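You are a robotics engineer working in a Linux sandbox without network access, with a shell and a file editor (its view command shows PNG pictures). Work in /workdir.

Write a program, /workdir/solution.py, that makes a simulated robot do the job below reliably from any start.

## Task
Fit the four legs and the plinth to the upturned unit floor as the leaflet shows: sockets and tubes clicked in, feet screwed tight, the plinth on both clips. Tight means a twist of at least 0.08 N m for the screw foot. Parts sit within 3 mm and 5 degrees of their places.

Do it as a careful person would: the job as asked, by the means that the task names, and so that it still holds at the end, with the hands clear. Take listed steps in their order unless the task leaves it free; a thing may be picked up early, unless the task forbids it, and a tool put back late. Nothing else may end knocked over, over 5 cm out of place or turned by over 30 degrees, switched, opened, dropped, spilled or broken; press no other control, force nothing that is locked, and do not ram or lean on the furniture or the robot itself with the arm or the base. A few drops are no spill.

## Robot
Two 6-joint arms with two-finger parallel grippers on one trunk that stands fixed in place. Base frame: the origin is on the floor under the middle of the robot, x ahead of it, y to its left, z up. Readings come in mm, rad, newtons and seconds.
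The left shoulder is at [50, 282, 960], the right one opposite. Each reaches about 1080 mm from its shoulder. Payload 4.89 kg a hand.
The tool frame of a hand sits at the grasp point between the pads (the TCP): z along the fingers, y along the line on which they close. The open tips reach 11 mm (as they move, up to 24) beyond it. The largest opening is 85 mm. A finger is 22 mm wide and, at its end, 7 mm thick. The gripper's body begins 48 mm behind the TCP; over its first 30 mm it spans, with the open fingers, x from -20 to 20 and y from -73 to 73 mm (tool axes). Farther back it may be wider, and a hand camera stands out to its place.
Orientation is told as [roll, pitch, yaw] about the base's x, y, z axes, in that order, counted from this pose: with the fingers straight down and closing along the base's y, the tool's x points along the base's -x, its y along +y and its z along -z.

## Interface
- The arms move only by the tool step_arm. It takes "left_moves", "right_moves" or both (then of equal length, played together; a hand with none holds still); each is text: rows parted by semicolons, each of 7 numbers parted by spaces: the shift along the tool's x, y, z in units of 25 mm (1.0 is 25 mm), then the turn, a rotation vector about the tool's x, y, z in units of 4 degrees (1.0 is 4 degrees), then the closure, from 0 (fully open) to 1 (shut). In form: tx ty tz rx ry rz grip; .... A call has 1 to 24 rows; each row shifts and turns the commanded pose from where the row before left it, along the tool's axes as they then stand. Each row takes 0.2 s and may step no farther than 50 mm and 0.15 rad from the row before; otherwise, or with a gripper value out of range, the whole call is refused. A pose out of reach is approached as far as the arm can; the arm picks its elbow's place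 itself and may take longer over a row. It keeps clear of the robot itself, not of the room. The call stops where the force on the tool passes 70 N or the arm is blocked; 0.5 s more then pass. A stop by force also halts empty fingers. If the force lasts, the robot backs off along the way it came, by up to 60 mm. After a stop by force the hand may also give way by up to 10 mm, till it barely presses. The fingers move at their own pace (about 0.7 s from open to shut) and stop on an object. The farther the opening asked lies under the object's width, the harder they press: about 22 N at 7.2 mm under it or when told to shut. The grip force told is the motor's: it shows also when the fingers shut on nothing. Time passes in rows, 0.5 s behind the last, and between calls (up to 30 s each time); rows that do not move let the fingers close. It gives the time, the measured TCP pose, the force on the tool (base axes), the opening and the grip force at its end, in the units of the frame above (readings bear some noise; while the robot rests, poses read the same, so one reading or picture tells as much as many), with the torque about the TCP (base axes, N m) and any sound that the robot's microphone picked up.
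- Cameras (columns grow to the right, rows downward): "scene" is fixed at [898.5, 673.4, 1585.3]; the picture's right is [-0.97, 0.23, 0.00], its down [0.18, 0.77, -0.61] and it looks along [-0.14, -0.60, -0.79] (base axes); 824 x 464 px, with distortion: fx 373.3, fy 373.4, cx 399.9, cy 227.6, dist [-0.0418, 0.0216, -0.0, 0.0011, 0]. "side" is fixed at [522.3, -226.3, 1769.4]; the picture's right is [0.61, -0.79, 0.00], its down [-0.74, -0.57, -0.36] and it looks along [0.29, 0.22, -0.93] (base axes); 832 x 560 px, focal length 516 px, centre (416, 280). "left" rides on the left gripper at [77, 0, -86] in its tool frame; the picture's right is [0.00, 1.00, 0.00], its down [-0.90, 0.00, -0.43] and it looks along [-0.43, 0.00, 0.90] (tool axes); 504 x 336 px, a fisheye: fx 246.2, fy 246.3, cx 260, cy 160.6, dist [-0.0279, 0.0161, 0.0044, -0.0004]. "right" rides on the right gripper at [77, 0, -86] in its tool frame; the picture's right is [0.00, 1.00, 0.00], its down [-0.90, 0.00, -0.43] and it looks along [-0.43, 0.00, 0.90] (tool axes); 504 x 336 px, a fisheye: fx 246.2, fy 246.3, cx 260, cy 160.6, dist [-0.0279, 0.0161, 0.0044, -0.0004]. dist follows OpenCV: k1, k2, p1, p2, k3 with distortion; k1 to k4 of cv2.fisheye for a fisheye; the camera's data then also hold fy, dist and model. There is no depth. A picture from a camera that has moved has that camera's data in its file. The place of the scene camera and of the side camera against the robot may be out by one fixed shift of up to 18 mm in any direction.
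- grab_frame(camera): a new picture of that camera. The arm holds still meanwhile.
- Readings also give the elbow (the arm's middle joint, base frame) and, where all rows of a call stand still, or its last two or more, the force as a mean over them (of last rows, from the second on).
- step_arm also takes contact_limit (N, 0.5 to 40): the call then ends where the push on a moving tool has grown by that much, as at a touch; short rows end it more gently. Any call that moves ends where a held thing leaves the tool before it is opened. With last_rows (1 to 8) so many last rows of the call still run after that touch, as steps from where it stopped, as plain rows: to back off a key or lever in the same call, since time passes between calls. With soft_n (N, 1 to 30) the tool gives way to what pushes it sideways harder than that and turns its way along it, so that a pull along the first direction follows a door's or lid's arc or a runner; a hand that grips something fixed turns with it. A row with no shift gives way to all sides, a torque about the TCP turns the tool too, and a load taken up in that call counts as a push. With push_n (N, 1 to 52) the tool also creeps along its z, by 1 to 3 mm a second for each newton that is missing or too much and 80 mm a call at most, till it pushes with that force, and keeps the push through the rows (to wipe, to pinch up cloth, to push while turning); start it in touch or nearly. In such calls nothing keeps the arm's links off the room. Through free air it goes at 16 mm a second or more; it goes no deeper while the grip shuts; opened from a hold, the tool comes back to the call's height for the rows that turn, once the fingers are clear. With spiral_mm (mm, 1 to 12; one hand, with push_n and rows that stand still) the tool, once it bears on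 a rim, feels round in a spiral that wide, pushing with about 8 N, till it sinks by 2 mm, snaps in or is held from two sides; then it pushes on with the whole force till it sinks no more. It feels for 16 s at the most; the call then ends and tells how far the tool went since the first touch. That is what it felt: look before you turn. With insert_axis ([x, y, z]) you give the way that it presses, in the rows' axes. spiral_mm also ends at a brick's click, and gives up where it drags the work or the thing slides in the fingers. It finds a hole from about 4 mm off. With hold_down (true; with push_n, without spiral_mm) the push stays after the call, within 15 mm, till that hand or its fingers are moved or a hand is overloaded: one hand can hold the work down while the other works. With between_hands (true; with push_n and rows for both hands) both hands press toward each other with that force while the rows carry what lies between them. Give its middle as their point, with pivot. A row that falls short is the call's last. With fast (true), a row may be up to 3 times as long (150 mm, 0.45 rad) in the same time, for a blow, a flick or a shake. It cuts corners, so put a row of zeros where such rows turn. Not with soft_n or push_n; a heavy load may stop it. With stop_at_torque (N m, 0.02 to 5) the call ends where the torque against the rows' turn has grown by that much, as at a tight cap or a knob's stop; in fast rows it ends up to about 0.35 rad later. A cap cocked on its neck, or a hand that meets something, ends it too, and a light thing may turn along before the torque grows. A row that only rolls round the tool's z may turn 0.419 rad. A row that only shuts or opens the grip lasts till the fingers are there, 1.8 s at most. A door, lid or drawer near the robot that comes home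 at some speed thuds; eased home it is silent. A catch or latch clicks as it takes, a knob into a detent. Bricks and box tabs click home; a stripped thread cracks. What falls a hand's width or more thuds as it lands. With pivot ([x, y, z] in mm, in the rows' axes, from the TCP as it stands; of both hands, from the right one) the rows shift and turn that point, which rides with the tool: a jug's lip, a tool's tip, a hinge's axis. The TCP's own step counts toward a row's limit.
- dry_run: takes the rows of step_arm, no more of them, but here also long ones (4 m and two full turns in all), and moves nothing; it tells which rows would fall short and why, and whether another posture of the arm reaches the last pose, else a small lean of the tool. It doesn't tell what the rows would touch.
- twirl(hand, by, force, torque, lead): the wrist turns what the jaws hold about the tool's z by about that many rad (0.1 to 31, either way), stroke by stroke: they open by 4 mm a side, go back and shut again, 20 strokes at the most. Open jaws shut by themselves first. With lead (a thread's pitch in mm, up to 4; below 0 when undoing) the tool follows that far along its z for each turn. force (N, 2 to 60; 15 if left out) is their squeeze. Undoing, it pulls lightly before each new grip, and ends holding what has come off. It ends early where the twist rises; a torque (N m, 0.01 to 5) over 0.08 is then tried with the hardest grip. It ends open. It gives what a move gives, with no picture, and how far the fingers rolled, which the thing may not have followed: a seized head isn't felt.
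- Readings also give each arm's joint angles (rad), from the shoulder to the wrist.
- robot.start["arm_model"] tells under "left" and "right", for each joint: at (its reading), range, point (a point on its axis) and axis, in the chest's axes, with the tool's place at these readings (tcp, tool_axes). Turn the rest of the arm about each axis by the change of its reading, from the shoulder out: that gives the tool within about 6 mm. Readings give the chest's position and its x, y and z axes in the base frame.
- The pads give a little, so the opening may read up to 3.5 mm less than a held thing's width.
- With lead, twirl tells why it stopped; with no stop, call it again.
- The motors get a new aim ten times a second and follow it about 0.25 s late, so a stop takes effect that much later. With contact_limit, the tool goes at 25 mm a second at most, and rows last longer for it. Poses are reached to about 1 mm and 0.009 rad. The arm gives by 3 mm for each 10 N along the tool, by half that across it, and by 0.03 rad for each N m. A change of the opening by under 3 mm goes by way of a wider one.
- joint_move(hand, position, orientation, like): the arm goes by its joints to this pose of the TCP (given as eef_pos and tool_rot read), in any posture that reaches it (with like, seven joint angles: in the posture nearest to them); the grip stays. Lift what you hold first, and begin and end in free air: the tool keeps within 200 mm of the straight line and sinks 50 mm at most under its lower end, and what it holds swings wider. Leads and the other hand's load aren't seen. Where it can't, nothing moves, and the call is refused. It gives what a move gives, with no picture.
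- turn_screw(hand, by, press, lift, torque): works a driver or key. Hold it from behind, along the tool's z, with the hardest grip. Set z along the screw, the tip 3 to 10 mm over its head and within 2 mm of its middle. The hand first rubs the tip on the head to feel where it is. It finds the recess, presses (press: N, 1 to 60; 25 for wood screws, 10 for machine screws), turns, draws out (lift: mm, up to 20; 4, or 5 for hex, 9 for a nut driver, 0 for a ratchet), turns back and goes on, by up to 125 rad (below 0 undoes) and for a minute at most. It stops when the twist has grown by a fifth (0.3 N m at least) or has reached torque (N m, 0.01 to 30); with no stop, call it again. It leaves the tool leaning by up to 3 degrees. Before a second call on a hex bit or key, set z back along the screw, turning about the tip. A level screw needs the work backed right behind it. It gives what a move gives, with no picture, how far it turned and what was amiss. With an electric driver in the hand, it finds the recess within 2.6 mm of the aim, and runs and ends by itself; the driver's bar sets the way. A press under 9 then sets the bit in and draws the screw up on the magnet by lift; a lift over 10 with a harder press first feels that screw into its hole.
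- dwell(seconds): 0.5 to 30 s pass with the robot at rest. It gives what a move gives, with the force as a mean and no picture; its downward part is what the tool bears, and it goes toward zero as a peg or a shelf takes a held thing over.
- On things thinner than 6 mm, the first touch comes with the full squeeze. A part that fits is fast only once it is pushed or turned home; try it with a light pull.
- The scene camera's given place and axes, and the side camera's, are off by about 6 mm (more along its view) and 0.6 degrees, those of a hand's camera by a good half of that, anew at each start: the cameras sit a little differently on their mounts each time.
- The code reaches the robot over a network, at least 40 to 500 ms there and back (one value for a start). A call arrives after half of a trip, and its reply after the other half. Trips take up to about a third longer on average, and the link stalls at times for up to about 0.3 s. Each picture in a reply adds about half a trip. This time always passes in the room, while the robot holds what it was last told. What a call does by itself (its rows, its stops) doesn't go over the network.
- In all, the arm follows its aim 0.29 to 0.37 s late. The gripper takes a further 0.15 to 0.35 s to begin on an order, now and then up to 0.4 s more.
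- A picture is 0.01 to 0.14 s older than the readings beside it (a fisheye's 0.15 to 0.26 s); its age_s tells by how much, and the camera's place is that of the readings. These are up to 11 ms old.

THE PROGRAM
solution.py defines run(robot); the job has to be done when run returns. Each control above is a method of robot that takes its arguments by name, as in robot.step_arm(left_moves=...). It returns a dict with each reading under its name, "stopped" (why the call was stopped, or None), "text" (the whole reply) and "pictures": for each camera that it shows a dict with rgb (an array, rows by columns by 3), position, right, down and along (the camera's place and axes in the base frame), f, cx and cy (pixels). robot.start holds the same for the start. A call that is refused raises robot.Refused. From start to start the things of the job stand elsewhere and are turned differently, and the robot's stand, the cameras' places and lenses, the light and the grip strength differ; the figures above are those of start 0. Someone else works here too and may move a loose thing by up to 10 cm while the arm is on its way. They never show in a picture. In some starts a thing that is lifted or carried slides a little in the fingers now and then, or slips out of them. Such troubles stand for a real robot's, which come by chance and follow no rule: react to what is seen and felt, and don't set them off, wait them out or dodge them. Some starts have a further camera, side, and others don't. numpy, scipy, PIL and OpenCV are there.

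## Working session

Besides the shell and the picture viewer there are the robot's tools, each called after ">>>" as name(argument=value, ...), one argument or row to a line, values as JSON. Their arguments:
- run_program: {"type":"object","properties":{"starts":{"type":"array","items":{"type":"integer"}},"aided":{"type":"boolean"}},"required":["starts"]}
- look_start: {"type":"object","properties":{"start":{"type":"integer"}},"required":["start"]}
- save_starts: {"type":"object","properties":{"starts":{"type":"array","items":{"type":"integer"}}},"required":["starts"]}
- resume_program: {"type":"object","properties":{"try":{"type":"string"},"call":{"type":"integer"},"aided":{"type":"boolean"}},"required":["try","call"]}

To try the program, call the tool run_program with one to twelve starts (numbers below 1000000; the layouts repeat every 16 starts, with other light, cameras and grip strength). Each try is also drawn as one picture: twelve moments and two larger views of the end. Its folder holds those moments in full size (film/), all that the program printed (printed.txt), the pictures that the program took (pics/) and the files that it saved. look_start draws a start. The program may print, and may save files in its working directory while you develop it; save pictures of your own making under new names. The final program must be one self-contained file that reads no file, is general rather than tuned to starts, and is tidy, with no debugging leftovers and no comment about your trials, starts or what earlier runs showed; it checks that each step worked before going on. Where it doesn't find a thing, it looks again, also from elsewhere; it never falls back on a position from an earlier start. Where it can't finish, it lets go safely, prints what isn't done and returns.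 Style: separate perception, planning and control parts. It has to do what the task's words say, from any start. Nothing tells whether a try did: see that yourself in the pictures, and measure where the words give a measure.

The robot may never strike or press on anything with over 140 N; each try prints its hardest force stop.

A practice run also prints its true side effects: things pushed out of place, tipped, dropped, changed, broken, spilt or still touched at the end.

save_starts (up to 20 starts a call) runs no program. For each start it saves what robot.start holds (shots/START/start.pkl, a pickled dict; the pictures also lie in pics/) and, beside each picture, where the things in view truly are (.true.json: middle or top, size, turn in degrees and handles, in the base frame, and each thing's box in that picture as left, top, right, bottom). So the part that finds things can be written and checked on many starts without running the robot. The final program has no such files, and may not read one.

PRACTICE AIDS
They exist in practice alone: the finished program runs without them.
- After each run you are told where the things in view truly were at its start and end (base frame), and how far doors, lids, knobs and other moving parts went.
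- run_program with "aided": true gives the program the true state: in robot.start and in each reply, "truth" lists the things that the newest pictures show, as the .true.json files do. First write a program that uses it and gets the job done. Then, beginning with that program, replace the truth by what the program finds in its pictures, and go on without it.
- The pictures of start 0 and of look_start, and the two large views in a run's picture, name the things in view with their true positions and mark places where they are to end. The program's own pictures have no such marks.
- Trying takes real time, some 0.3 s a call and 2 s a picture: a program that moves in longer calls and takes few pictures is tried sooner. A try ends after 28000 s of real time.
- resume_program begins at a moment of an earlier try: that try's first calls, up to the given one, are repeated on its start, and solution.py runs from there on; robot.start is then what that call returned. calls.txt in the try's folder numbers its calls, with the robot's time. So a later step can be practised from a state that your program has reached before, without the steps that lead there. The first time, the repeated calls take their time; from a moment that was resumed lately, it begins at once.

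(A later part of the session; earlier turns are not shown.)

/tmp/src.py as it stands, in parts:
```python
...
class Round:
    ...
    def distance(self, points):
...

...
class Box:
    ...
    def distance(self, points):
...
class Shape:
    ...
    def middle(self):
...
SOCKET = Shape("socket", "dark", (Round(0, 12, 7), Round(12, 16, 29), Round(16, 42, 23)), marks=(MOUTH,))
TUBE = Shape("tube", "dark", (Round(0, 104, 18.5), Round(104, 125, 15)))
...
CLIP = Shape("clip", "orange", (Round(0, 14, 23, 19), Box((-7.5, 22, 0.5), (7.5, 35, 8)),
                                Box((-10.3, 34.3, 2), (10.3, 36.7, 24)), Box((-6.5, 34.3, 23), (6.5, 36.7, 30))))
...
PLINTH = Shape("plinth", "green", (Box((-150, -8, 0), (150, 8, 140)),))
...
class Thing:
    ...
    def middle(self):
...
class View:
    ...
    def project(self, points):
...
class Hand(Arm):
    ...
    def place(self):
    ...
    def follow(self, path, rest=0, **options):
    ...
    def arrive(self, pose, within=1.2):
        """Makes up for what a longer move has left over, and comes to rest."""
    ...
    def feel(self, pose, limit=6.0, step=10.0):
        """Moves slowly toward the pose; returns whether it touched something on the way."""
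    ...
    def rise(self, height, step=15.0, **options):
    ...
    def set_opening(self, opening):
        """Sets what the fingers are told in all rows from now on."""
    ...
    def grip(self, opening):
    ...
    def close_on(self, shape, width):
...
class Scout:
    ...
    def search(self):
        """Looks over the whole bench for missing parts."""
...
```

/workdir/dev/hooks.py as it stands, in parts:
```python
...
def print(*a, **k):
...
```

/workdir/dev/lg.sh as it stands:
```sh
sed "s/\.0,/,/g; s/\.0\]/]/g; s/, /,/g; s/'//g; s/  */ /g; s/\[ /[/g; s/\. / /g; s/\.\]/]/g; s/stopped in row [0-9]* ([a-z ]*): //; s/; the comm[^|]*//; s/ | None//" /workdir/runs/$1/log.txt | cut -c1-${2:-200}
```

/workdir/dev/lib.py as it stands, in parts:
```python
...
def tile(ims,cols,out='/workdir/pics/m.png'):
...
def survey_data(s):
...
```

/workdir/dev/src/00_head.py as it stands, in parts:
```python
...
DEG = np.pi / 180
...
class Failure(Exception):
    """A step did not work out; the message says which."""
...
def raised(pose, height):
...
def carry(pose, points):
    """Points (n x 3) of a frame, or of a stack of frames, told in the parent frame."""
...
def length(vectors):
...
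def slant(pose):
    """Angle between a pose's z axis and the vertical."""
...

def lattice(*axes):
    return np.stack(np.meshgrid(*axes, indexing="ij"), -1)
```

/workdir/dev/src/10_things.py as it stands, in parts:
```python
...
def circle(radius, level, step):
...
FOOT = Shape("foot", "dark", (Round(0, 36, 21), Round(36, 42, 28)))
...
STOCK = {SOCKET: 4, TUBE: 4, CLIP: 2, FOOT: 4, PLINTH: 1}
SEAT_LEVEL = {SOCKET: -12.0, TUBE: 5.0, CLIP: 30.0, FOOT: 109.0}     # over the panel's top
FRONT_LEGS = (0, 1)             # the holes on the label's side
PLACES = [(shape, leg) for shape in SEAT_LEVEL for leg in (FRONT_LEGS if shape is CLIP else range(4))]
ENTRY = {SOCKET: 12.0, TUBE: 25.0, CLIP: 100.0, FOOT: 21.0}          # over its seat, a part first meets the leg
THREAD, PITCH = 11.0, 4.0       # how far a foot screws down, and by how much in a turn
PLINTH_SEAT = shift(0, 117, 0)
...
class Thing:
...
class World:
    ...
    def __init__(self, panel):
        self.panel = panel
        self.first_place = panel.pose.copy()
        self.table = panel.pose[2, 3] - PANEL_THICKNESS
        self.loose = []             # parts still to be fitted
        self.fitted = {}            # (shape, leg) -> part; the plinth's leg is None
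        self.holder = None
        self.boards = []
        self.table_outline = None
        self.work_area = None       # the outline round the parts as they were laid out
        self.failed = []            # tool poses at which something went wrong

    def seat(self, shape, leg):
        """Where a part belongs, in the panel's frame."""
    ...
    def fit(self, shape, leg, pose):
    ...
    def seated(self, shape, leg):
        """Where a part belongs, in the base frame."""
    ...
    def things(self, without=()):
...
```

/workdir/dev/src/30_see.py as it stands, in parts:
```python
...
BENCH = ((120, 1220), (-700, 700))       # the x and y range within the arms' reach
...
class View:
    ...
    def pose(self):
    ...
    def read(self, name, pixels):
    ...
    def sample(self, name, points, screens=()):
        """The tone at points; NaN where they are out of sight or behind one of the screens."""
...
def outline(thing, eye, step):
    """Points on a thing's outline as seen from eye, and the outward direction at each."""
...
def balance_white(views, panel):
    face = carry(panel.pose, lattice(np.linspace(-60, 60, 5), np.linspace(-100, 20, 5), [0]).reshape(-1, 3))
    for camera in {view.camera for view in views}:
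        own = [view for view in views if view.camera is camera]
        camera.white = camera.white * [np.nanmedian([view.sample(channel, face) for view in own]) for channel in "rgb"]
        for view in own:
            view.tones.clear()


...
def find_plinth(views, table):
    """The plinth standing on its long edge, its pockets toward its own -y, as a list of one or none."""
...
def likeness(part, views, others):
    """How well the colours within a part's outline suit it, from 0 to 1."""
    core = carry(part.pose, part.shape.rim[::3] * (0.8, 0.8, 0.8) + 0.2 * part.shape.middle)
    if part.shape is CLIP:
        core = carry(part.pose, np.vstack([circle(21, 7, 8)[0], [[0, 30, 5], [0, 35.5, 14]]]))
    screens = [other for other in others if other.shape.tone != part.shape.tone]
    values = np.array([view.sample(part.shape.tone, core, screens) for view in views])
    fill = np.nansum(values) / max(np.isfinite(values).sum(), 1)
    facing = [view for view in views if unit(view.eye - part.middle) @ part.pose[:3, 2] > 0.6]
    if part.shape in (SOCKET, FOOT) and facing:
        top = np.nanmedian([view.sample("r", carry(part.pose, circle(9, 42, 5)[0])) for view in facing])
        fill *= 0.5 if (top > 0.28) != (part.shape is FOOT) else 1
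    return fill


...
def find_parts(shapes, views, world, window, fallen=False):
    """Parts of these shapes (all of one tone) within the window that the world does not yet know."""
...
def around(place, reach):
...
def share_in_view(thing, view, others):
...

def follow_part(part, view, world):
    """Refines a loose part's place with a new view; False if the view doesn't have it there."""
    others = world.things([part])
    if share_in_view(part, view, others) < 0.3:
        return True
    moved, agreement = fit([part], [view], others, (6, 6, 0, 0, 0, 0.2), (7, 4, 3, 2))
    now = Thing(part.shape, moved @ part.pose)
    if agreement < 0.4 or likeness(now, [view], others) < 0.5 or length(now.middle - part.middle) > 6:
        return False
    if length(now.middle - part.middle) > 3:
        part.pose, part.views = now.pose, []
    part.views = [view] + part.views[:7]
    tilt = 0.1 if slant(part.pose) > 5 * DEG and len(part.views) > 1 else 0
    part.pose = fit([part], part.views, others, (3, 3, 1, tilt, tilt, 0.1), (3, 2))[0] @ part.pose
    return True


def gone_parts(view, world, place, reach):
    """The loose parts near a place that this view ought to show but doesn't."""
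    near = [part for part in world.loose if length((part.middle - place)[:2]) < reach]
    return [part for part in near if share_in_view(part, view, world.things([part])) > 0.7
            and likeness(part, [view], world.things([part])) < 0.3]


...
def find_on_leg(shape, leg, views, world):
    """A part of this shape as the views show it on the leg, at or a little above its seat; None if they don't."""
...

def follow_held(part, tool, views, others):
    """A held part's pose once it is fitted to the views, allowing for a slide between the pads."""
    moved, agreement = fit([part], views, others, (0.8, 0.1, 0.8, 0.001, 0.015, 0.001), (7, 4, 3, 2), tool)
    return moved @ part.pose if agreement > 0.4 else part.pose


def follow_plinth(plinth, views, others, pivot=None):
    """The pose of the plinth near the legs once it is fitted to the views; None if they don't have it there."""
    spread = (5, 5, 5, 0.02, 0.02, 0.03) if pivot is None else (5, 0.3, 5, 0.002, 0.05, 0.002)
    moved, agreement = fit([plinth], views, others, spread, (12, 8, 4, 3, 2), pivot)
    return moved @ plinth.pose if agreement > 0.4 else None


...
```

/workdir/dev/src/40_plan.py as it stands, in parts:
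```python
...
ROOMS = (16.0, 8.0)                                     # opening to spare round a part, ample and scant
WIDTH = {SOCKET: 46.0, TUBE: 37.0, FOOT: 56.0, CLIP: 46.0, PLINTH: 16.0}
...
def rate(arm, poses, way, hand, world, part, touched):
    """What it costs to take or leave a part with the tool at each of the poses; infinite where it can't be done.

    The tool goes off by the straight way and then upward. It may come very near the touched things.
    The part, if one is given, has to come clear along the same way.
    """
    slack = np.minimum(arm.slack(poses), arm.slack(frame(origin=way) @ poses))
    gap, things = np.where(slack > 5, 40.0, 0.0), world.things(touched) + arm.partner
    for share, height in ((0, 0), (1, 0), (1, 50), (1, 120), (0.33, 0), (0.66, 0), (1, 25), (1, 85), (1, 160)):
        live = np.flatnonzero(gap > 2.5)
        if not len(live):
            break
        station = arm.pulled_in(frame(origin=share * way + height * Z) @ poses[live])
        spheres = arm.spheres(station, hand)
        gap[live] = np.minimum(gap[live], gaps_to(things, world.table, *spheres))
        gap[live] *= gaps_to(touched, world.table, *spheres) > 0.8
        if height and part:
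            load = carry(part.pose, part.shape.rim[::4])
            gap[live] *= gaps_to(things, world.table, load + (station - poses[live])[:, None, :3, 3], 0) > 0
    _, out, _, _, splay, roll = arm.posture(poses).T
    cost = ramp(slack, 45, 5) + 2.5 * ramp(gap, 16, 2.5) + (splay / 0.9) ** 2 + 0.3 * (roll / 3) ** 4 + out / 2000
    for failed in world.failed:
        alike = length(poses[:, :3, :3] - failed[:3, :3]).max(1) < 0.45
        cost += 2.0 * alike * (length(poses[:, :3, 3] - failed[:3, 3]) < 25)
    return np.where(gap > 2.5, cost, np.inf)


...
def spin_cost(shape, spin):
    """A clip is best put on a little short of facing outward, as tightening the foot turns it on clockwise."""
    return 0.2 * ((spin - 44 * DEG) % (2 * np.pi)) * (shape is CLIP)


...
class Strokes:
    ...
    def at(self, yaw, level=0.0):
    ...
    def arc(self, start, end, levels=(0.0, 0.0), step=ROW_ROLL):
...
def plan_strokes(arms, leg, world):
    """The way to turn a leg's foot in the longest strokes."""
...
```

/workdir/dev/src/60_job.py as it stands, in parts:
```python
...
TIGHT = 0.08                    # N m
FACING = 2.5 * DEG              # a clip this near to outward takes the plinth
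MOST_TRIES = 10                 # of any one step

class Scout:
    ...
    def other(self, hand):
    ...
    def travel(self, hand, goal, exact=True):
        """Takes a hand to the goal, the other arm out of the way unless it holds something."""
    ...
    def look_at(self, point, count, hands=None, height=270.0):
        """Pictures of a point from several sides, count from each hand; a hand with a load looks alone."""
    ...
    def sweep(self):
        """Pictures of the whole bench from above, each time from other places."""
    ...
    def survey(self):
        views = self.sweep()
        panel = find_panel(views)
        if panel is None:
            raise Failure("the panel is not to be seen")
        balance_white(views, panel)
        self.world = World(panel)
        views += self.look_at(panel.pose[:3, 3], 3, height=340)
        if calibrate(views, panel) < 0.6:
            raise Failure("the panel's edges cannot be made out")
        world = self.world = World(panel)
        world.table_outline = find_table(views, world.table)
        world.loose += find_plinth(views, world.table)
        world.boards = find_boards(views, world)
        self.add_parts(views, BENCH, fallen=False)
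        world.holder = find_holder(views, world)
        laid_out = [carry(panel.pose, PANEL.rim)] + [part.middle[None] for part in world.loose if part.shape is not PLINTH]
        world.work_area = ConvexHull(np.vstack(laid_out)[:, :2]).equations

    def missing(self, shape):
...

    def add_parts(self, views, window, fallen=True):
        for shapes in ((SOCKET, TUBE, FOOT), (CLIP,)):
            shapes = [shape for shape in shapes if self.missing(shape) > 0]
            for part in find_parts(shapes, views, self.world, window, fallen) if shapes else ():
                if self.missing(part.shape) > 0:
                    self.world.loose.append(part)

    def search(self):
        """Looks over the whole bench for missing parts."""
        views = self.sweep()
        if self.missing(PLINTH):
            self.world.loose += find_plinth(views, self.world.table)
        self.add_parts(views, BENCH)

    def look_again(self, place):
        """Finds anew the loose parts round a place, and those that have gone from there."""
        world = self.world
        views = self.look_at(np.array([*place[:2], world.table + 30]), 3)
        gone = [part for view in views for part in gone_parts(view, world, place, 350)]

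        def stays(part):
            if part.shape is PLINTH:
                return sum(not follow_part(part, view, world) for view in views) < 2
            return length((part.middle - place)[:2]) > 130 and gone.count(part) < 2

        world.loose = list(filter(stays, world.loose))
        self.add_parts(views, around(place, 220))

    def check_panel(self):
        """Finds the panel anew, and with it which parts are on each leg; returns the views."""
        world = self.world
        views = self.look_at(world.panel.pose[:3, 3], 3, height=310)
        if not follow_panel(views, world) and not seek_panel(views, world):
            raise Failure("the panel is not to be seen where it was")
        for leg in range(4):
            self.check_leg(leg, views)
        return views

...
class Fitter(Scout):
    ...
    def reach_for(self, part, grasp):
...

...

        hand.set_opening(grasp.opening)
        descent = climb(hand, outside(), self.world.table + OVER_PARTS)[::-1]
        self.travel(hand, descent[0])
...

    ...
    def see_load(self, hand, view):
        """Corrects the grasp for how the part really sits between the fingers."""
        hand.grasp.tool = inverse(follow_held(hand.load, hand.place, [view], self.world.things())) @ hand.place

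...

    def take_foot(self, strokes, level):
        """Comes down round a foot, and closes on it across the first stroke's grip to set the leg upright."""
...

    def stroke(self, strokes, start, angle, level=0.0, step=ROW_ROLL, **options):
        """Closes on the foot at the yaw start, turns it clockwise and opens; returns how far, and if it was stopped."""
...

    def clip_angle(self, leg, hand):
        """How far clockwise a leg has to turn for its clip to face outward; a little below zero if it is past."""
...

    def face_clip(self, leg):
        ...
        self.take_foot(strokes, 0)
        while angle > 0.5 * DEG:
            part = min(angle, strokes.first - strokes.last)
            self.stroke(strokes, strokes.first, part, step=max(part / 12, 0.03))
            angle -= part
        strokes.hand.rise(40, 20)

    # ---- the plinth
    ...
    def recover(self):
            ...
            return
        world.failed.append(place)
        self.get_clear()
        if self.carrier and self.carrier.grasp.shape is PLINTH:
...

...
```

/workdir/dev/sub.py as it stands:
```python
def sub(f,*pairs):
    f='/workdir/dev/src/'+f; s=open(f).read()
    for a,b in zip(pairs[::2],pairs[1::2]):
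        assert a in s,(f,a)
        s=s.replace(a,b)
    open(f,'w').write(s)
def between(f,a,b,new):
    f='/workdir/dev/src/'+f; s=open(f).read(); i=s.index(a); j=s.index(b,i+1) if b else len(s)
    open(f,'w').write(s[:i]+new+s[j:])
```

```bash
cd /workdir; for s in 0 3 5 8 11 12 13 15; do echo "== $s"; bash dev/lg.sh 015_start$s 150 | grep 'onleg foot' | tail -4 | sed 's/.*onleg//' | tr '\n' ';'; echo; bash dev/lg.sh 015_start$s 500 | grep FINAL | grep -o 'f\[[^]]*\]' | tr '\n' ' '; echo; done
```

```text
== 0
 foot 0 (np.float64(0.47),foot [909 145 869] err[-0.4 -1 -0.5] T0/0); foot 1 (np.float64(0.55),foot [858 -38 869] err[0.1 0.1 -0.3] T0/0); foot 2 (np.float64(0.84),foot [770 183 869] err[-0.1 0.2 -0.4] T0/0); foot 3 (np.float64(0.85),foot [721 0 871] err[-0.5 0.2 -0.9] T0/0);
f[0.2 -0.1 -1 ] f[0.4 0.1 -1 ] f[1.1 -1.7 -1 ] f[-0.2 0.1 2 ] 
== 3
 foot 0 (np.float64(0.63),foot [782 68 869] err[0.2 0.1 -0.3] T0/0); foot 1 (np.float64(0.68),foot [789 -122 869] err[0.1 0.5 -0.5] T0/0); foot 2 (np.float64(0.87),foot [639 63 868] err[0 0.2 -0.9] T0/0); foot 3 (np.float64(0.75),foot [646 -126 868] err[-0.1 -0.1 -1 ] T0/0);
f[0.4 0.3 -1 ] f[0.4 -0.7 -1 ] f[0.6 -0.3 -1 ] f[-0.4 0.7 -1 ] 
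== 5
 foot 0 (np.float64(0.46),foot [833 96 868] err[0.9 1 -0.6] T0/0); foot 1 (np.float64(0.56),foot [832 -95 868] err[-0.1 0.2 -0.9] T0/0); foot 2 (np.float64(0.77),foot [689 95 868] err[0.7 0.4 -0.7] T0/0); foot 3 (np.float64(0.77),foot [688 -93 869] err[0.1 0.8 -0.4] T0/0);
f[0 0 -1] f[0 0 -1] f[-0 0 -1] f[-1 0 -1] 
== 8
 foot 0 (np.float64(0.52),foot [869 70 868] err[0.5 0.6 -0.9] T0/0); foot 1 (np.float64(0.54),foot [868 -120 869] err[-0.2 1.1 -0.2] T0/0); foot 2 (np.float64(0.74),foot [724 71 871] err[-0.7 0.4 -0.8] T0/0); foot 3 (np.float64(0.79),foot [723 -118 869] err[0.2 1.5 -0.2] T0/0);
f[0.3 0.7 -1 ] f[0.3 -0.7 2 ] f[-0.3 1.7 -1 ] f[-0.3 -0.7 -1 ] 
== 11
 foot 0 (np.float64(0.62),foot [849 81 868] err[-0.2 -0.4 -0.8] T0/0); foot 1 (np.float64(0.74),foot [850 -109 868] err[-0.3 0.1 -1.3] T0/0); foot 2 (np.float64(0.69),foot [706 81 868] err[-0.5 -0.4 -1.2] T0/0); foot 3 (np.float64(0.74),foot [706 -110 868] err[0 -0.2 -1.1] T0/0);
f[0 0 -1] f[0 -1 -1] f[1 0 -1] f[-0 0 -1] 
== 12
 foot 0 (np.float64(0.47),foot [877 82 868] err[0.4 -0.4 -1.2] T0/0); foot 1 (np.float64(0.63),foot [862 -107 868] err[0 -0.3 -0.8] T0/0); foot 2 (np.float64(0.76),foot [733 93 868] err[0.2 0.3 -0.9] T0/0); foot 3 (np.float64(0.89),foot [718 -95 869] err[-0.8 -0.4 -1.3] T0/0);
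f[0.3 -1.2 -1 ] f[0.7 0.6 -1 ] f[-0.2 0.2 -1 ] f[-1.7 -0.7 0 ] 
== 13
 foot 0 (np.float64(0.65),foot [834 187 869] err[-0.3 0.4 0.3] T0/0); foot 1 (np.float64(0.64),foot [830 -2 869] err[0.3 0.9 -0.3] T0/0); foot 2 (np.float64(0.83),foot [689 190 869] err[-0.5 0.3 -0.1] T0/0); foot 3 (np.float64(0.76),foot [685 1 869] err[-0.6 0.7 -1.2] T0/0);
f[-0.2 -0.3 -1 ] f[-0.3 0.3 -1 ] f[-0.7 -0.4 0 ] f[-0.8 0.3 -1 ] 
== 15
 foot 0 (np.float64(0.69),foot [832 94 868] err[-0.4 -0.7 -1.1] T0/0); foot 1 (np.float64(0.67),foot [830 -96 868] err[-0.9 -0.9 -1.2] T0/0); foot 2 (np.float64(0.87),foot [687 95 868] err[0.4 0 -1 ] T0/0); foot 3 (np.float64(0.81),foot [687 -94 868] err[0.4 0.8 -0.8] T0/0);
f[0 0 -1] f[0 1 -1] f[-0 0 -1] f[-0 0 -1] 
```

```bash
cd /workdir; cat > /tmp/ed.py <<'EOF'
exec(open('/workdir/dev/sub.py').read())
sub('10_things.py',
 'CLIP: 30.0, FOOT: 109.0}','CLIP: 30.0, FOOT: 108.0}',
 'CLIP: 100.0, FOOT: 21.0} ','CLIP: 100.0, FOOT: 22.0} ',
 'THREAD, PITCH = 11.0, 4.0','THREAD, PITCH = 12.0, 4.0',
 "        self.failed = []            # tool poses at which something went wrong","        self.tried = []             # tool poses that a second try had better avoid")
sub('40_plan.py',
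 """    for failed in world.failed:
        alike = length(poses[:, :3, :3] - failed[:3, :3]).max(1) < 0.45
        cost += 2.0 * alike * (length(poses[:, :3, 3] - failed[:3, 3]) < 25)""",
 """    for tried in world.tried:
        alike = length(poses[:, :3, :3] - tried[:3, :3]).max(1) < 0.45
        cost += 2.0 * alike * (length(poses[:, :3, 3] - tried[:3, 3]) < 25)""",
 'is best put on a little short of facing outward','is best put on well short of facing outward',
 'spin - 44 * DEG','spin - 127 * DEG')
between('60_job.py','    def take_foot(','    def clip_angle(','''    def grip_foot(self, strokes, yaw, level):
        hand = strokes.hand
        hand.grip(WIDTH[FOOT] + ROOMS[0])
        hand.follow(strokes.arc(strokes.yaw, yaw, (level, level)))
        hand.arrive(strokes.at(yaw, level), 0.8)
        hand.close_on(FOOT, WIDTH[FOOT])

    def take_foot(self, strokes, level):
        """Comes down round a foot and grips it, first crosswise, which sets the leg upright."""
        hand, crosswise = strokes.hand, strokes.first - 85 * DEG
        hand.set_opening(WIDTH[FOOT] + ROOMS[0])
        self.travel(hand, strokes.at(crosswise, level + 32))
        if hand.feel(strokes.at(crosswise, level)):
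            raise Failure("the fingers met something on their way to a foot")
        self.grip_foot(strokes, crosswise, level)
        self.grip_foot(strokes, strokes.first, level)

    def turn_foot(self, strokes, most, level=0.0):
        """Turns the gripped foot clockwise by an angle or to the stroke's end, following its thread; returns how far."""
        if strokes.yaw - strokes.last < min(most, 20 * DEG):
            self.grip_foot(strokes, strokes.first, level)
        start = strokes.yaw
        angle = min(most, start - strokes.last)
        levels = level - 0.3, max(level - PITCH * angle / (2 * np.pi), 0) - 0.3
        strokes.hand.follow(strokes.arc(start, start - angle, levels, np.clip(angle / 8, 0.02, 0.2)))
        return angle

    def leave_foot(self, strokes):
        strokes.hand.grip(WIDTH[FOOT] + ROOMS[0])
        strokes.hand.rise(40, 20)

    def tighten(self, leg):
        """Screws a foot down till the wrist feels the twist asked for at the end of three turns running."""
        world = self.world
        strokes, twists, turns = plan_strokes(self.hands, leg, world), [0.0], 0.0
        level = float(np.clip(world.fitted[FOOT, leg].pose[2, 3] - strokes.seat[2, 3], 0, THREAD))
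        self.take_foot(strokes, level)
        while level > 1.5 or min(twists[-3:]) < TIGHT:
            if turns > THREAD / PITCH + 2:
                raise Failure("a foot turns without coming tight")
            turned = self.turn_foot(strokes, 20 * DEG if twists[-1] >= TIGHT else 90 * DEG, level) / (2 * np.pi)
            twists.append(strokes.hand.read("moment")[2])
            turns, level = turns + turned, max(level - PITCH * turned, 0)
            world.fit(FOOT, leg, raised(world.seat(FOOT, leg), level))
        self.leave_foot(strokes)
        self.check_foot(leg, strokes.hand)
        self.tight.add(leg)

    def check_foot(self, leg, hand):
        """Looks whether a foot has gone all the way down."""
        world = self.world
        foot = find_on_leg(FOOT, leg, self.look_at(world.fitted[FOOT, leg].middle, 3, [hand]), world)
        if foot is None:
            raise Failure("a foot is not to be seen on its leg")
        level = (foot.pose - world.seated(FOOT, leg))[2, 3]
        world.fit(FOOT, leg, raised(world.seat(FOOT, leg), level if level > 2.2 else 0))
        if level > 2.2:
            raise Failure("a foot is not all the way down")

''')
sub('60_job.py',
"""        while angle > 0.5 * DEG:
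            part = min(angle, strokes.first - strokes.last)
            self.stroke(strokes, strokes.first, part, step=max(part / 12, 0.03))
            angle -= part
        strokes.hand.rise(40, 20)
""","""        while angle > 0.5 * DEG:
            angle -= self.turn_foot(strokes, angle)
        self.leave_foot(strokes)
""",
"        world.failed.append(place)\n","        world.tried.append(place)\n",
"""        hand.set_opening(grasp.opening)
        descent =""","""        self.world.tried.append(part.pose @ grasp.tool)
        hand.set_opening(grasp.opening)
        descent =""")
between('30_see.py','def follow_part(','def gone_parts(','''def follow_part(part, view, world):
    """Refines a loose part's place with a new view; False if the view doesn't have it there.

    Where its edges are lost against a dark ground, it is enough that its colour fills its outline.
    """
    others = world.things([part])
    if share_in_view(part, view, others) < 0.3:
        return True
    moved, agreement = fit([part], [view], others, (6, 6, 0, 0, 0, 0.2), (7, 4, 3, 2))
    now = Thing(part.shape, moved @ part.pose)
    if length(now.middle - part.middle) > 8 or likeness(now, [view], others) < 0.5:
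        return False
    if agreement < 0.4:
        return agreement > 0.15 and likeness(part, [view], others) > 0.75
    if length(now.middle - part.middle) > 3:
        part.pose, part.views = now.pose, []
    part.views = [view] + part.views[:7]
    tilt = 0.1 if slant(part.pose) > 5 * DEG and len(part.views) > 1 else 0
    part.pose = fit([part], part.views, others, (3, 3, 1, tilt, tilt, 0.1), (3, 2))[0] @ part.pose
    return True


''')
sub('30_see.py',
"""        top = np.nanmedian([view.sample("r", carry(part.pose, circle(9, 42, 5)[0])) for view in facing])
        fill *= 0.5 if (top > 0.28) != (part.shape is FOOT) else 1""",
"""        top = median([view.sample("r", carry(part.pose, circle(9, 42, 5)[0])) for view in facing], None)
        fill *= 0.5 if top is not None and (top > 0.28) != (part.shape is FOOT) else 1""",
"""[np.nanmedian([view.sample(channel, face) for view in own]) for channel in "rgb"]""",
"""[median([view.sample(channel, face) for view in own], 1) for channel in "rgb"]""")
sub('00_head.py','def lattice(','''def median(values, otherwise):
    """The median of those values that are numbers."""
    numbers = np.asarray(values)[np.isfinite(values)]
    return np.median(numbers) if len(numbers) else otherwise


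def lattice(''')
EOF
python /tmp/ed.py; cat dev/shadow.py | head -40; python dev/shadow.py; bash dev/lg.sh 015_start13 200 | sed -n 1,40p
```

```text
import ast,glob,builtins
src=''.join(open(f).read() for f in sorted(glob.glob('/workdir/dev/src/*.py'))); t=ast.parse(src)
top=set()
for n in t.body:
    if isinstance(n,(ast.FunctionDef,ast.ClassDef)): top.add(n.name)
    elif isinstance(n,(ast.Import,ast.ImportFrom)): top|={(a.asname or a.name) for a in n.names}
    else: top|={x.id for x in ast.walk(n) if isinstance(x,ast.Name) and isinstance(x.ctx,ast.Store)}
top-={'shape','leg'}; used={x.id for x in ast.walk(t) if isinstance(x,ast.Name) and isinstance(x.ctx,ast.Load)}
attrs={x.attr for x in ast.walk(t) if isinstance(x,ast.Attribute) and isinstance(x.ctx,ast.Load)}
print('unused',top-used-{'run'},[f.name for c in t.body if isinstance(c,ast.ClassDef) for f in c.body if isinstance(f,ast.FunctionDef) and f.name not in attrs and f.name[:2]!='__'])
for f in [g for n in t.body for g in ([n] if isinstance(n,ast.FunctionDef) else n.body if isinstance(n,ast.ClassDef) else []) if isinstance(g,ast.FunctionDef)]:
    loc={x.id for x in ast.walk(f) if isinstance(x,ast.Name) and isinstance(x.ctx,ast.Store)}|{a.arg for a in ast.walk(f) if isinstance(a,ast.arg)}|{g.name for g in ast.walk(f) if isinstance(g,ast.FunctionDef) and g is not f}
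    if loc&top: print('shadow',f.name,loc&top)
    und={x.id for x in ast.walk(f) if isinstance(x,ast.Name)}-loc-top-set(dir(builtins))-{'refusal','trouble'}
    if und: print('undefined',f.name,und)
print('long lines',[i+1 for i,l in enumerate(src.split('\n')) if len(l)>125])
unused set() []
long lines [792, 905, 1825]
[0 t0] STEP find the panel and the parts
[38 t65] survey panel [760 101 730] err[-0.4 0.8 -0.7] T0/0 dyaw-0.0 15 []
[38 t65] STEP fit the socket of leg 1
[38 t65] PICK socket [617 519 740] T1 left lean 0 cost 0.6 open 62.0
[42 t86] see True socket [617 519 741] err[-0.6 0.8 -0.5] T1/0
[45 t89] see True socket [617 519 741] err[-0.5 0.8 -0.2] T1/0
[49 t94] see True socket [618 519 742] err[-0.5 0.9 0.6] T1/0
[55 t105] panel True panel [760 101 730] err[-0.4 0.8 -0.7] T0/0 dyaw-0.0
[55 t105] held socket [832 196 782] err[-0.2 -0.1 -0 ] T0/1 -> [-0.6 0.1 1.8] T1/1
[57 t112] ! it sank and bears again,or is held from two sides| snap 
[57 t112] press [831.1 194.9 766.9] [0.7 0.3 0.3] 46.0
[58 t113] feel 4.0 False [-0.52 -0.75 0 ] [-2.7 -1.6 0.5]
[61 t116] STEP fit the socket of leg 2
[61 t116] PICK socket [645 356 747] T1 left lean 8 cost 0.7 open 62.0
[64 t122] see True socket [645 356 747] err[-0.3 0.7 0.1] T1/0
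[68 t127] see True socket [645 356 748] err[-0.3 0.7 0.6] T1/0
[72 t132] see True socket [645 356 748] err[-0.3 0.7 0.8] T1/0
[77 t141] panel True panel [760 101 730] err[-0.4 0.8 -0.7] T0/0 dyaw-0.0
[77 t141] held socket [832 7 782] err[-0.7 0.6 -0 ] T0/1 -> [-1.8 1.7 3.9] T0/1
[79 t150] ! it sank and bears again,or is held from two sides| None 
[79 t150] press [828.9 6.8 772.4] [0.9 0 0.4] 45.8
[80 t152] SAYS Setback: the socket did not click in
[93 t184] panel True panel [759 94 730] err[-0.9 1.1 -0.7] T0/0 dyaw-0.2
[93 t184] onleg socket 0 (np.float64(0.82),socket [833 188 749] err[-1 0.7 -0.2] T0/0)
[93 t184] checked panel [759 94 730] err[-0.9 1.1 -0.7] T0/0 dyaw-0.2 s0
[104 t209] see True plinth [760 -300 795] err[-0.2 0.6 -0.9] T0/0 dyaw-0.0
[104 t209] see True plinth [760 -300 795] err[-0.2 0.6 -0.8] T0/0 dyaw0.0
[104 t209] see True plinth [760 -300 795] err[-0.1 0.5 -0.7] T0/0 dyaw0.0
[104 t209] see True plinth [760 -300 795] err[-0.1 0.5 -0.7] T0/0 dyaw0.0
[104 t209] see True plinth [760 -301 796] err[-0.1 0.5 -0.4] T0/0 dyaw-0.0
[104 t209] again [829 7 775] [0,0,0,0,0] []
[104 t209] STEP fit the socket of leg 2
[109 t217] panel True panel [759 94 730] err[-0.9 1.1 -0.7] T0/0 dyaw-0.2
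[109 t217] held socket [829 -3 783] err[0.3 1.5 4.3] T0/0 -> [0.6 2.2 5.1] T0/0
[111 t224] ! it sank and bears again,or is held from two sides| snap 
[111 t224] press [830 -2.2 767.9] [-1.5 1.2 1.1] 45.8
[112 t225] feel 4.0 False [1.3 1.29 0.1 ] [0.7 4.1 0.6]
[115 t228] STEP fit the socket of leg 3
[115 t228] PICK socket [725 518 741] T1 left lean 0 cost 0.6 open 62.0
[118 t235] see True socket [725 518 741] err[0.1 0.5 -0.1] T1/0
```

```bash
cd /workdir; bash dev/lg.sh 015_start14 190 | awk -F'[][ ]' '$2>160 && $2<330' | head -70; bash dev/lg.sh 015_start15 190 | awk -F'[][ ]' '$2>170 && $2<215' | head -30
```

```text
[169 t316] see True plinth [756 -397 795] err[-4.1 4.1 -1.1] T0/0 dyaw1.8
[169 t316] see False plinth [756 -397 795] err[-4.1 4.1 -1.1] T0/0 dyaw1.8
[169 t316] see False plinth [756 -397 795] err[-4.1 4.1 -1.1] T0/0 dyaw1.8
[169 t316] see True plinth [758 -401 795] err[-2 -0.4 -1.1] T0/0 dyaw0.0
[169 t316] see True plinth [758 -401 795] err[-1.8 -0.1 -0.7] T0/0 dyaw0.2
[169 t316] see True plinth [759 -401 795] err[-1 0 -0.9] T0/0 dyaw0.2
[169 t316] again [660 -260 720] [0,0,0,1,1] [tube [658 -257 782] err[-0.1 0.6 -0.1] T1/0]
[169 t316] STEP fit the socket of leg 4
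[169 t316] PICK tube [808 303 781] T1 left lean 8 cost 0.4 open 53.0
[173 t329] see True tube [808 303 781] err[-0.7 -0.2 -0.7] T1/0
[176 t332] see True tube [808 303 782] err[-0.6 0.1 -0.5] T1/0
[180 t337] see True tube [809 303 781] err[-0.3 -0.1 -0.6] T1/0
[182 t342] SETDOWN tube [700 -180 720]
[185 t347] held tube [701 -180 827] err[-0.3 0.1 2.1] T0/0 -> [0.7 -0.6 1.7] T1/0
[186 t349] ! the force on the tool changed by as much as was asked; the c 
[186 t349] SAYS Setback: the place for the tube is not free
[198 t373] again [700 -179 861] [0,0,0,0,1] [tube [659 -258 781] err[0.8 0.2 -0.6] T1/0]
[198 t373] STEP fit the socket of leg 4
[198 t373] SETDOWN tube False
[202 t387] held tube [860 360 828] err[0.8 -0.1 1.3] T1/0 -> [1 -0.1 1.1] T1/0
[204 t391] ! the force on the tool changed by as much as was asked; the c 
[204 t391] feel 2.0 True [-0.2 0.42 3.81] [0.3 -0.3 0.1]
[220 t433] again [861 360 721] [0,0,0,0,1] []
[220 t433] STEP fit the socket of leg 4
[220 t433] PICK tube [859 360 782] T0 left lean 16 cost 0.5 open 53.0
[225 t447] see True tube [859 360 782] err[-0.3 -0.1 -0.3] T0/0
[228 t449] see True tube [859 360 782] err[-0.2 -0.2 -0.2] T0/0
[232 t455] see True tube [859 360 782] err[-0.1 -0.3 -0.2] T0/0
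[234 t459] SETDOWN tube [920 120 720]
[237 t464] held tube [920 120 827] err[-0.1 -0.3 -0 ] T0/0 -> [0.8 -0.7 0.3] T1/0
[239 t468] ! the force on the tool changed by as much as was asked; the c 
[239 t468] feel 2.0 True [0.52 0.16 4.85] [0.6 0.2 0.5]
[255 t506] again [920 120 720] [0,0,0,0,1] [tube [924 120 783] err[-1.1 -0.4 -0.9] T6/5]
[255 t506] STEP fit the socket of leg 4
[255 t506] PICK socket [1083 180 740] T3 left lean 48 cost 2.6 open 62.0
[261 t523] see True socket [1083 181 740] err[-0.9 -0.4 -0.6] T3/0
[264 t526] see True socket [1085 181 741] err[0.8 -0.2 0.1] T3/0
[267 t530] ! None | REACH
[268 t532] ! None | REACH
[269 t533] ! None | REACH
[270 t534] ! None | REACH
[271 t535] ! None | REACH
[271 t535] SAYS Setback: the left hand falls short
[287 t571] again [1076 181 772] [0,0,0,0,1] [tube [924 120 783] err[-1.1 0.6 -0.9] T6/5]
[301 t611] panel True panel [724 17 730] err[-0.5 0.2 -0.5] T0/0 dyaw-0.5
[301 t611] onleg socket 0 (np.float64(0.77),socket [822 -50 749] err[-0.7 -0.5 -0.5] T0/0)
[301 t611] onleg socket 1 (np.float64(0.79),socket [632 -59 749] err[-0.5 0.2 0 ] T0/0)
[301 t611] onleg socket 2 (np.float64(0.78),socket [816 93 749] err[0.1 -0.8 0.3] T0/0)
[301 t611] checked panel [724 17 730] err[-0.5 0.2 -0.5] T0/0 dyaw-0.5 s0 s2 s1
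[324 t641] search [0,0,0,0,0] [tube [924 120 783] err[-1.1 0.6 -0.9] T6/5]
[324 t641] STEP fit the socket of leg 4
[324 t641] PICK socket [1083 181 741] T1 left lean -48 cost 3.4 open 62.0
[329 t656] see True socket [1084 181 740] err[0.1 -0.1 -0.6] T1/0
[173 t344] see True tube [910 196 781] err[1.3 -0.1 -0.7] T1/0
[176 t346] see True tube [911 196 782] err[1.5 -0.1 -0.4] T1/0
[180 t353] see True tube [911 196 782] err[1.5 -0 -0.3] T1/0
[186 t366] panel True panel [759 0 730] err[-0.6 0.3 -1.1] T0/0 dyaw-0.1
[186 t366] held tube [831 -95 853] err[0.2 0.1 -1.6] T0/1 -> [1.3 -0.5 -1.6] T1/1
[188 t386] press [832.2 -94.1 863.9] [0.2 1.3 7.6] 36.6
[189 t387] SAYS Setback: the tube did not click in
[202 t416] panel True panel [759 0 730] err[-0.6 0.3 -1.1] T0/0 dyaw-0.1
[202 t416] onleg tube 0 (np.float64(0.86),tube [832 95 807] err[-0.1 0 -1.3] T0/0)
[202 t416] onleg socket 1 (np.float64(0.81),socket [832 -95 748] err[-0.2 0.3 -0.6] T0/0)
[202 t416] onleg socket 2 (np.float64(0.75),socket [688 95 749] err[0.2 0.3 -0.1] T0/0)
[202 t416] onleg socket 3 (np.float64(0.83),socket [688 -95 749] err[-0.2 0.5 -0.2] T0/0)
[202 t416] checked panel [759 0 730] err[-0.6 0.3 -1.1] T0/0 dyaw-0.1 s0 s1 s2 s3 t0
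[213 t443] see True plinth [759 -401 795] err[-0.5 -0.1 -1.4] T0/0 dyaw-0.1
[213 t443] see True plinth [759 -401 795] err[-0.5 -0.1 -1.4] T0/0 dyaw-0.1
[213 t443] see True plinth [760 -401 795] err[-0.4 -0.1 -1.4] T0/0 dyaw-0.1
[213 t443] see True plinth [760 -401 795] err[-0.2 -0.1 -1.4] T0/0 dyaw-0.0
[213 t443] see True plinth [760 -401 795] err[-0.2 -0.1 -1.4] T0/0 dyaw-0.0
[213 t443] again [832 -94 864] [0,0,0,0,0] []
[213 t443] STEP fit the tube of leg 2
```

```bash
cd /workdir; cat > dev/held.py <<'EOF'
import re,sys,glob,numpy as np
np.set_printoptions(precision=1,suppress=True,linewidth=200)
R={}
for f in sorted(glob.glob(f'/workdir/runs/{sys.argv[1]}_start*/log.txt')):
    for l in open(f):
        m=re.search(r'\[(\d+) t.*held (\w+) \[.*?\] err\[(.*?)\] T(\d+)/(\S+).*?-> \[(.*?)\] T(\d+)',l)
        if m: R.setdefault(m[2],[]).append((f.split('/')[-2],int(m[1]),np.array(m[3].split(),float),np.array(m[6].split(),float),int(m[4]),float(m[5]),int(m[7])))
for k,v in R.items():
    a=np.array([x[2] for x in v]); b=np.array([x[3] for x in v])
    print(k,len(v),'before xy',np.percentile(np.hypot(*a.T[:2]),(50,90,100)),'z',np.percentile(a[:,2],(0,50,100)),'after xy',np.percentile(np.hypot(*b.T[:2]),(50,90,100)),'z',np.percentile(b[:,2],(0,50,100)))
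    for x in v:
        if max(np.linalg.norm(x[2]),np.linalg.norm(x[3]))>3 or abs(x[4]-x[5])>2 or abs(x[6]-x[5])>2: print('   ',*x)
EOF
python dev/held.py 01[45]
```

```text
socket 42 before xy [0.6 1.5 4.5] z [-3.3  0.   4.3] after xy [1.2 2.1 4. ] z [-4.8  1.1  5.1]
    015_start13 77 [-0.7  0.6 -0. ] [-1.8  1.7  3.9] 0 1.0 0
    015_start13 109 [0.3 1.5 4.3] [0.6 2.2 5.1] 0 0.0 0
    015_start15 54 [-0.1  0.   0.2] [-1.4  0.7  3.5] 0 1.0 1
    015_start2 54 [ 0.3 -0.2  1.2] [-1.7  0.8  3.1] 0 2.0 1
    015_start2 98 [2.9 0.7 0.7] [ 3.8  1.4 -4.8] 0 16.0 7
    015_start2 128 [-2.4 -3.8 -3.3] [-1.1 -2.  -1.8] 0 8.0 1
    015_start3 53 [ 0.3 -0.6  1.4] [-1.5  0.2  3.5] 0 1.0 0
    015_start3 76 [ 0.1  0.2 -1. ] [-1.2  0.8  2.7] 0 1.0 1
    015_start5 102 [ 1.6 -0.  -0.3] [-1.2  0.2  3.1] 0 3.0 1
    015_start5 123 [0.4 0.2 1.3] [-1.3  0.6  2.8] 0 3.0 0
    015_start8 54 [-0.9  0.2  2.2] [-1.7  0.7  3.8] 0 1.0 2
    015_start8 102 [-0.6  1.1  0.7] [-1.2  1.6  2.5] 0 1.0 0
tube 42 before xy [0.7 2.  6.2] z [-3.1 -1.   2.1] after xy [1.1 2.4 2.9] z [-3.  -0.8  1.7]
    015_start0 210 [ 1.1  0.3 -2.5] [ 2.   1.2 -2.2] 0 1.0 1
    015_start11 353 [ 3.8 -4.9 -1.8] [ 2.1 -2.  -1.7] 0 2.0 2
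    015_start13 176 [ 6.2 -0.1 -1.7] [ 2.8  0.4 -1.6] 0 1.0 2
    015_start14 386 [-0.5  0.3 -1. ] [ 1.4 -0.2 -1.2] 0 0.0 3
    015_start15 216 [ 2.  -3.  -1.7] [ 1.7 -2.2 -1.8] 0 5.0 1
    015_start8 250 [ 0.4 -0.6 -3.1] [ 0.9 -0.7 -3. ] 0 1.0 0
clip 18 before xy [0.6 1.1 1.6] z [-1.7  0.3  1.3] after xy [0.7 1.2 1.6] z [-1.4  0.1  2.7]
    015_start11 440 [-0.3  0.6  0.7] [-0.6  0.   0.1] 0 4.0 1
    015_start12 258 [-0.2 -0.8 -1.5] [ 0.7 -0.1 -0.7] 0 3.0 2
    015_start13 263 [-0.6 -0.6 -1.1] [-0.5 -0.5 -0.6] 0 3.0 1
    015_start13 284 [ 0.8 -0.6 -0.4] [ 0.2 -0.5 -0.9] 0 3.0 0
    015_start14 450 [ 0.3 -0.   1. ] [0.  0.1 0.1] 0 3.0 1
    015_start15 282 [-0.1 -0.1 -0.8] [ 1.   0.5 -1.4] 0 4.0 2
    015_start3 232 [ 0.1 -1.6  1.3] [0.4 0.3 1.5] 0 5.0 2
    015_start5 258 [ 0.  -0.3  0.7] [0.4 0.1 0.4] 0 3.0 3
    015_start8 273 [-0.6  0.   0.7] [0.1 0.5 0.1] 0 3.0 1
foot 33 before xy [0.6 1.2 1.8] z [-2.3 -1.   5.1] after xy [0.7 1.6 3.1] z [-2.3 -1.1  1.6]
    015_start5 341 [-0.6  0.5  5.1] [-1.4  1.9  1.6] 0 1.0 2
    015_start8 313 [ 0.4  0.4 -1.3] [ 2.9  1.1 -2.3] 0 1.0 1
```

```bash
cd /workdir; cat > /tmp/ed.py <<'EOF'
exec(open('/workdir/dev/sub.py').read())
between('30_see.py','def follow_held(','def follow_plinth(','''def follow_held(part, tool, view, others):
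    """A held part's pose, corrected where the view shows that it has clearly slid between the pads."""
    moved, agreement = fit([part], [view], others, (0.8, 0.1, 0.8, 0.001, 0.015, 0.001), (7, 4, 3, 2), tool)
    ends = carry(part.pose, np.outer((0, 2), part.shape.middle))
    slide = length((carry(moved, ends) - ends) * (1, 1, 0.5)).max()
    return moved @ part.pose if agreement > 0.4 and slide > 3 else part.pose


''')
sub('60_job.py','hand.place, [view], self.world.things())','hand.place, view, self.world.things())','MOST_TRIES = 10 ','MOST_TRIES = 14 ',
"""        world.loose += find_plinth(views, world.table)
        world.boards""","""        world.loose += find_plinth(views, world.table)
        world.boards""")
between('60_job.py','    def add_parts(','    def check_panel(','''    def add_parts(self, views, window, fallen=True):
        if self.missing(PLINTH):
            self.world.loose += find_plinth(views, self.world.table)
        for shapes in ((SOCKET, TUBE, FOOT), (CLIP,)):
            shapes = [shape for shape in shapes if self.missing(shape) > 0]
            for part in find_parts(shapes, views, self.world, window, fallen) if shapes else ():
                if self.missing(part.shape) > 0:
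                    self.world.loose.append(part)

    def search(self):
        """Looks over the whole bench for missing parts."""
        self.add_parts(self.sweep(), BENCH)

    def look_again(self, place):
        """Finds anew the loose parts round a place, and those that have gone from there."""
        world = self.world
        views = self.look_at(np.array([*place[:2], world.table + 30]), 3)
        gone = [part for view in views for part in gone_parts(view, world, place, 350)]
        doubtful = [part for part in world.loose if length((part.middle - place)[:2]) < 130 or gone.count(part) > 1]
        world.loose = [part for part in world.loose if part not in doubtful]
        self.add_parts(views, around(place, 220))
        for part in doubtful:
            alone = all(other.distance(part.middle[None])[0] > 15 for other in world.loose)
            if self.missing(part.shape) > 0 and alone and likeness(part, views, world.things()) > 0.75:
                world.loose.append(part)

''')
EOF
python /tmp/ed.py; ls shots/9 shots/9/pics shots/25/pics; cat shots/9/pics/*scene.true.json | head -c 2500
```

```text
shots/25/pics:
000_left.json
000_left.png
000_left.true.json
000_right.json
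000_right.png
000_right.true.json
000_scene.json
000_scene.png
000_scene.true.json
000_side.json
000_side.png
000_side.true.json

shots/9:
pics
start.pkl

shots/9/pics:
000_left.json
000_left.png
000_left.true.json
000_right.json
000_right.png
000_right.true.json
000_scene.json
000_scene.png
000_scene.true.json
000_side.json
000_side.png
000_side.true.json
{"time_s": 0.0, "things": [{"name": "unit floor panel", "centre": [645.0, -73.0, 731.0], "size": [300.0, 270.0, 18.0], "yaw": -5.0, "tilt": 0, "foot_top_z": [722.0, 740.0], "box": [312, 197, 472, 322]}, {"name": "plinth clip", "centre": [855.0, 23.0, 735.0], "size": [46.0, 60.0, 30.0], "yaw": 3.0, "tilt": 0, "foot_top_z": [720.0, 750.0], "box": [467, 270, 491, 296]}, {"name": "plinth clip", "centre": [992.0, -92.0, 735.0], "size": [46.0, 60.0, 30.0], "yaw": -79.0, "tilt": 0, "foot_top_z": [720.0, 750.0], "box": [475, 337, 496, 358]}, {"name": "sage plinth", "centre": [1051.0, -90.0, 796.0], "size": [300.0, 24.0, 140.0], "yaw": -90.0, "tilt": 0, "foot_top_z": [726.0, 866.0], "box": [458, 288, 572, 415]}, {"name": "leg socket", "centre": [310.0, -15.0, 741.0], "size": [58.0, 58.0, 42.0], "yaw": 177.0, "tilt": 0, "foot_top_z": [720.0, 762.0], "box": [320, 164, 339, 184]}, {"name": "leg socket", "centre": [404.0, -263.0, 741.0], "size": [58.0, 58.0, 42.0], "yaw": 11.0, "tilt": 28, "foot_top_z": [707.0, 776.0], "box": [259, 223, 283, 245]}, {"name": "leg socket", "centre": [334.0, 90.0, 741.0], "size": [58.0, 58.0, 42.0], "yaw": 177.0, "tilt": 0, "foot_top_z": [720.0, 762.0], "box": [354, 153, 374, 172]}, {"name": "leg socket", "centre": [429.0, 85.0, 741.0], "size": [58.0, 58.0, 42.0], "yaw": 0.0, "tilt": 0, "foot_top_z": [720.0, 762.0], "box": [373, 169, 394, 190]}, {"name": "leg tube", "centre": [420.0, -36.0, 782.0], "size":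 [37.0, 37.0, 125.0], "yaw": -10.0, "tilt": 0, "foot_top_z": [720.0, 845.0], "box": [338, 164, 355, 207]}, {"name": "leg tube", "centre": [269.0, 173.0, 782.0], "size": [37.0, 37.0, 125.0], "yaw": 19.0, "tilt": 0, "foot_top_z": [720.0, 845.0], "box": [365, 110, 379, 151]}, {"name": "leg tube", "centre": [218.0, -232.0, 782.0], "size": [37.0, 37.0, 125.0], "yaw": 15.0, "tilt": 0, "foot_top_z": [720.0, 845.0], "box": [233, 158, 253, 202]}, {"name": "leg tube", "centre": [410.0, 155.0, 782.0], "size": [37.0, 37.0, 125.0], "yaw": 25.0, "tilt": 0, "foot_top_z": [720.0, 845.0], "box": [392, 134, 405, 176]}, {"name": "screw foot", "centre": [870.0, -227.0, 741.0], "size": [56.0, 56.0, 42.0], "yaw": 121.0, "tilt": 0, "foot_top_z": [720.0, 762.0], "box": [390, 328, 416, 358]}, {"name": "screw foot", "centre": [970.0, -205.0, 741.0], "size": [56.0, 56.0, 42.0], "yaw": -52.0, "tilt": 0, "foot_top_z": [720.0, 762.0], "box": [430, 353, 458, 384]}, {"name": "screw foot", "centre": [854.0, -141.0, 741.0], "size": [56.0, 56.0, 42.0], "yaw": -5.0, "tilt"
```

>>> look_start(
  start=9,
)

```text
t: 0.0
left_eef_pos: [550.3, 254.8, 1037.6]
left_tool_rot: [0.0, 0.0, 0.002]
left_wrist_force: [0.7, -1.1, -0.3]
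left_moment: [0.01, 0.01, 0.02]
left_width: 85.4
left_grip_force: 0.1
left_joint angles: [0.063, 0.052, 0.0, 1.789, 1.841, 1.571, 0.065]
left_elbow: [80.0, 412.1, 1385.7]
right_eef_pos: [673.8, -333.5, 1040.8]
right_tool_rot: [0.0, 0.0, 0.0]
right_wrist_force: [0.0, 0.7, -0.8]
right_moment: [-0.02, 0.03, 0.01]
right_width: 85.4
right_grip_force: 0.0
right_joint angles: [-0.079, 0.291, 0.0, 1.496, 1.787, 1.571, -0.079]
right_elbow: [184.5, -424.7, 1369.0]
chest position: [-0.0, -0.1, 959.8]
chest axes: [[1.0, 0.0004, 0.0], [-0.0004, 1.0, 0.0], [0.0, 0.0, 1.0]]
pictures: runs/017_start9/pics/000_scene.png, runs/017_start9/pics/000_right.png, runs/017_start9/pics/000_left.png, runs/017_start9/pics/000_side.png
```

```bash
cd /workdir; cat > /tmp/v.py <<'EOF'
exec(open('/workdir/dev/lib.py').read())
views,T,st=survey_data(9)
p=np.array([1051,-90,790.])
ims=[]
for v in sorted(views,key=lambda v:length(v.eye-p))[:4]:
    u=v.project(p); im=(255*(v.rgb[...,::-1]/255.)**.7).astype(np.uint8); ims.append(im); print(v.eye,u)
im=cv2.imread('/workdir/shots/9/pics/000_scene.png')[250:418,400:652]; ims.append(cv2.resize(im,None,fx=2,fy=2,interpolation=cv2.INTER_CUBIC))
im=cv2.imread('/workdir/shots/9/pics/000_side.png'); ims.append(cv2.resize(im,(504,336)))
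tile(ims,3)
EOF
python /tmp/v.py
```

```text
[ 773.9 -220.7 1154.6] [328.6 151. ]
[ 774.5  220.5 1154.6] [114.1 151.3]
[ 860.6 -475.2 1175.8] [176.1 242.3]
[ 600.   -88.9 1167.3] [337.1 -62.8]
```

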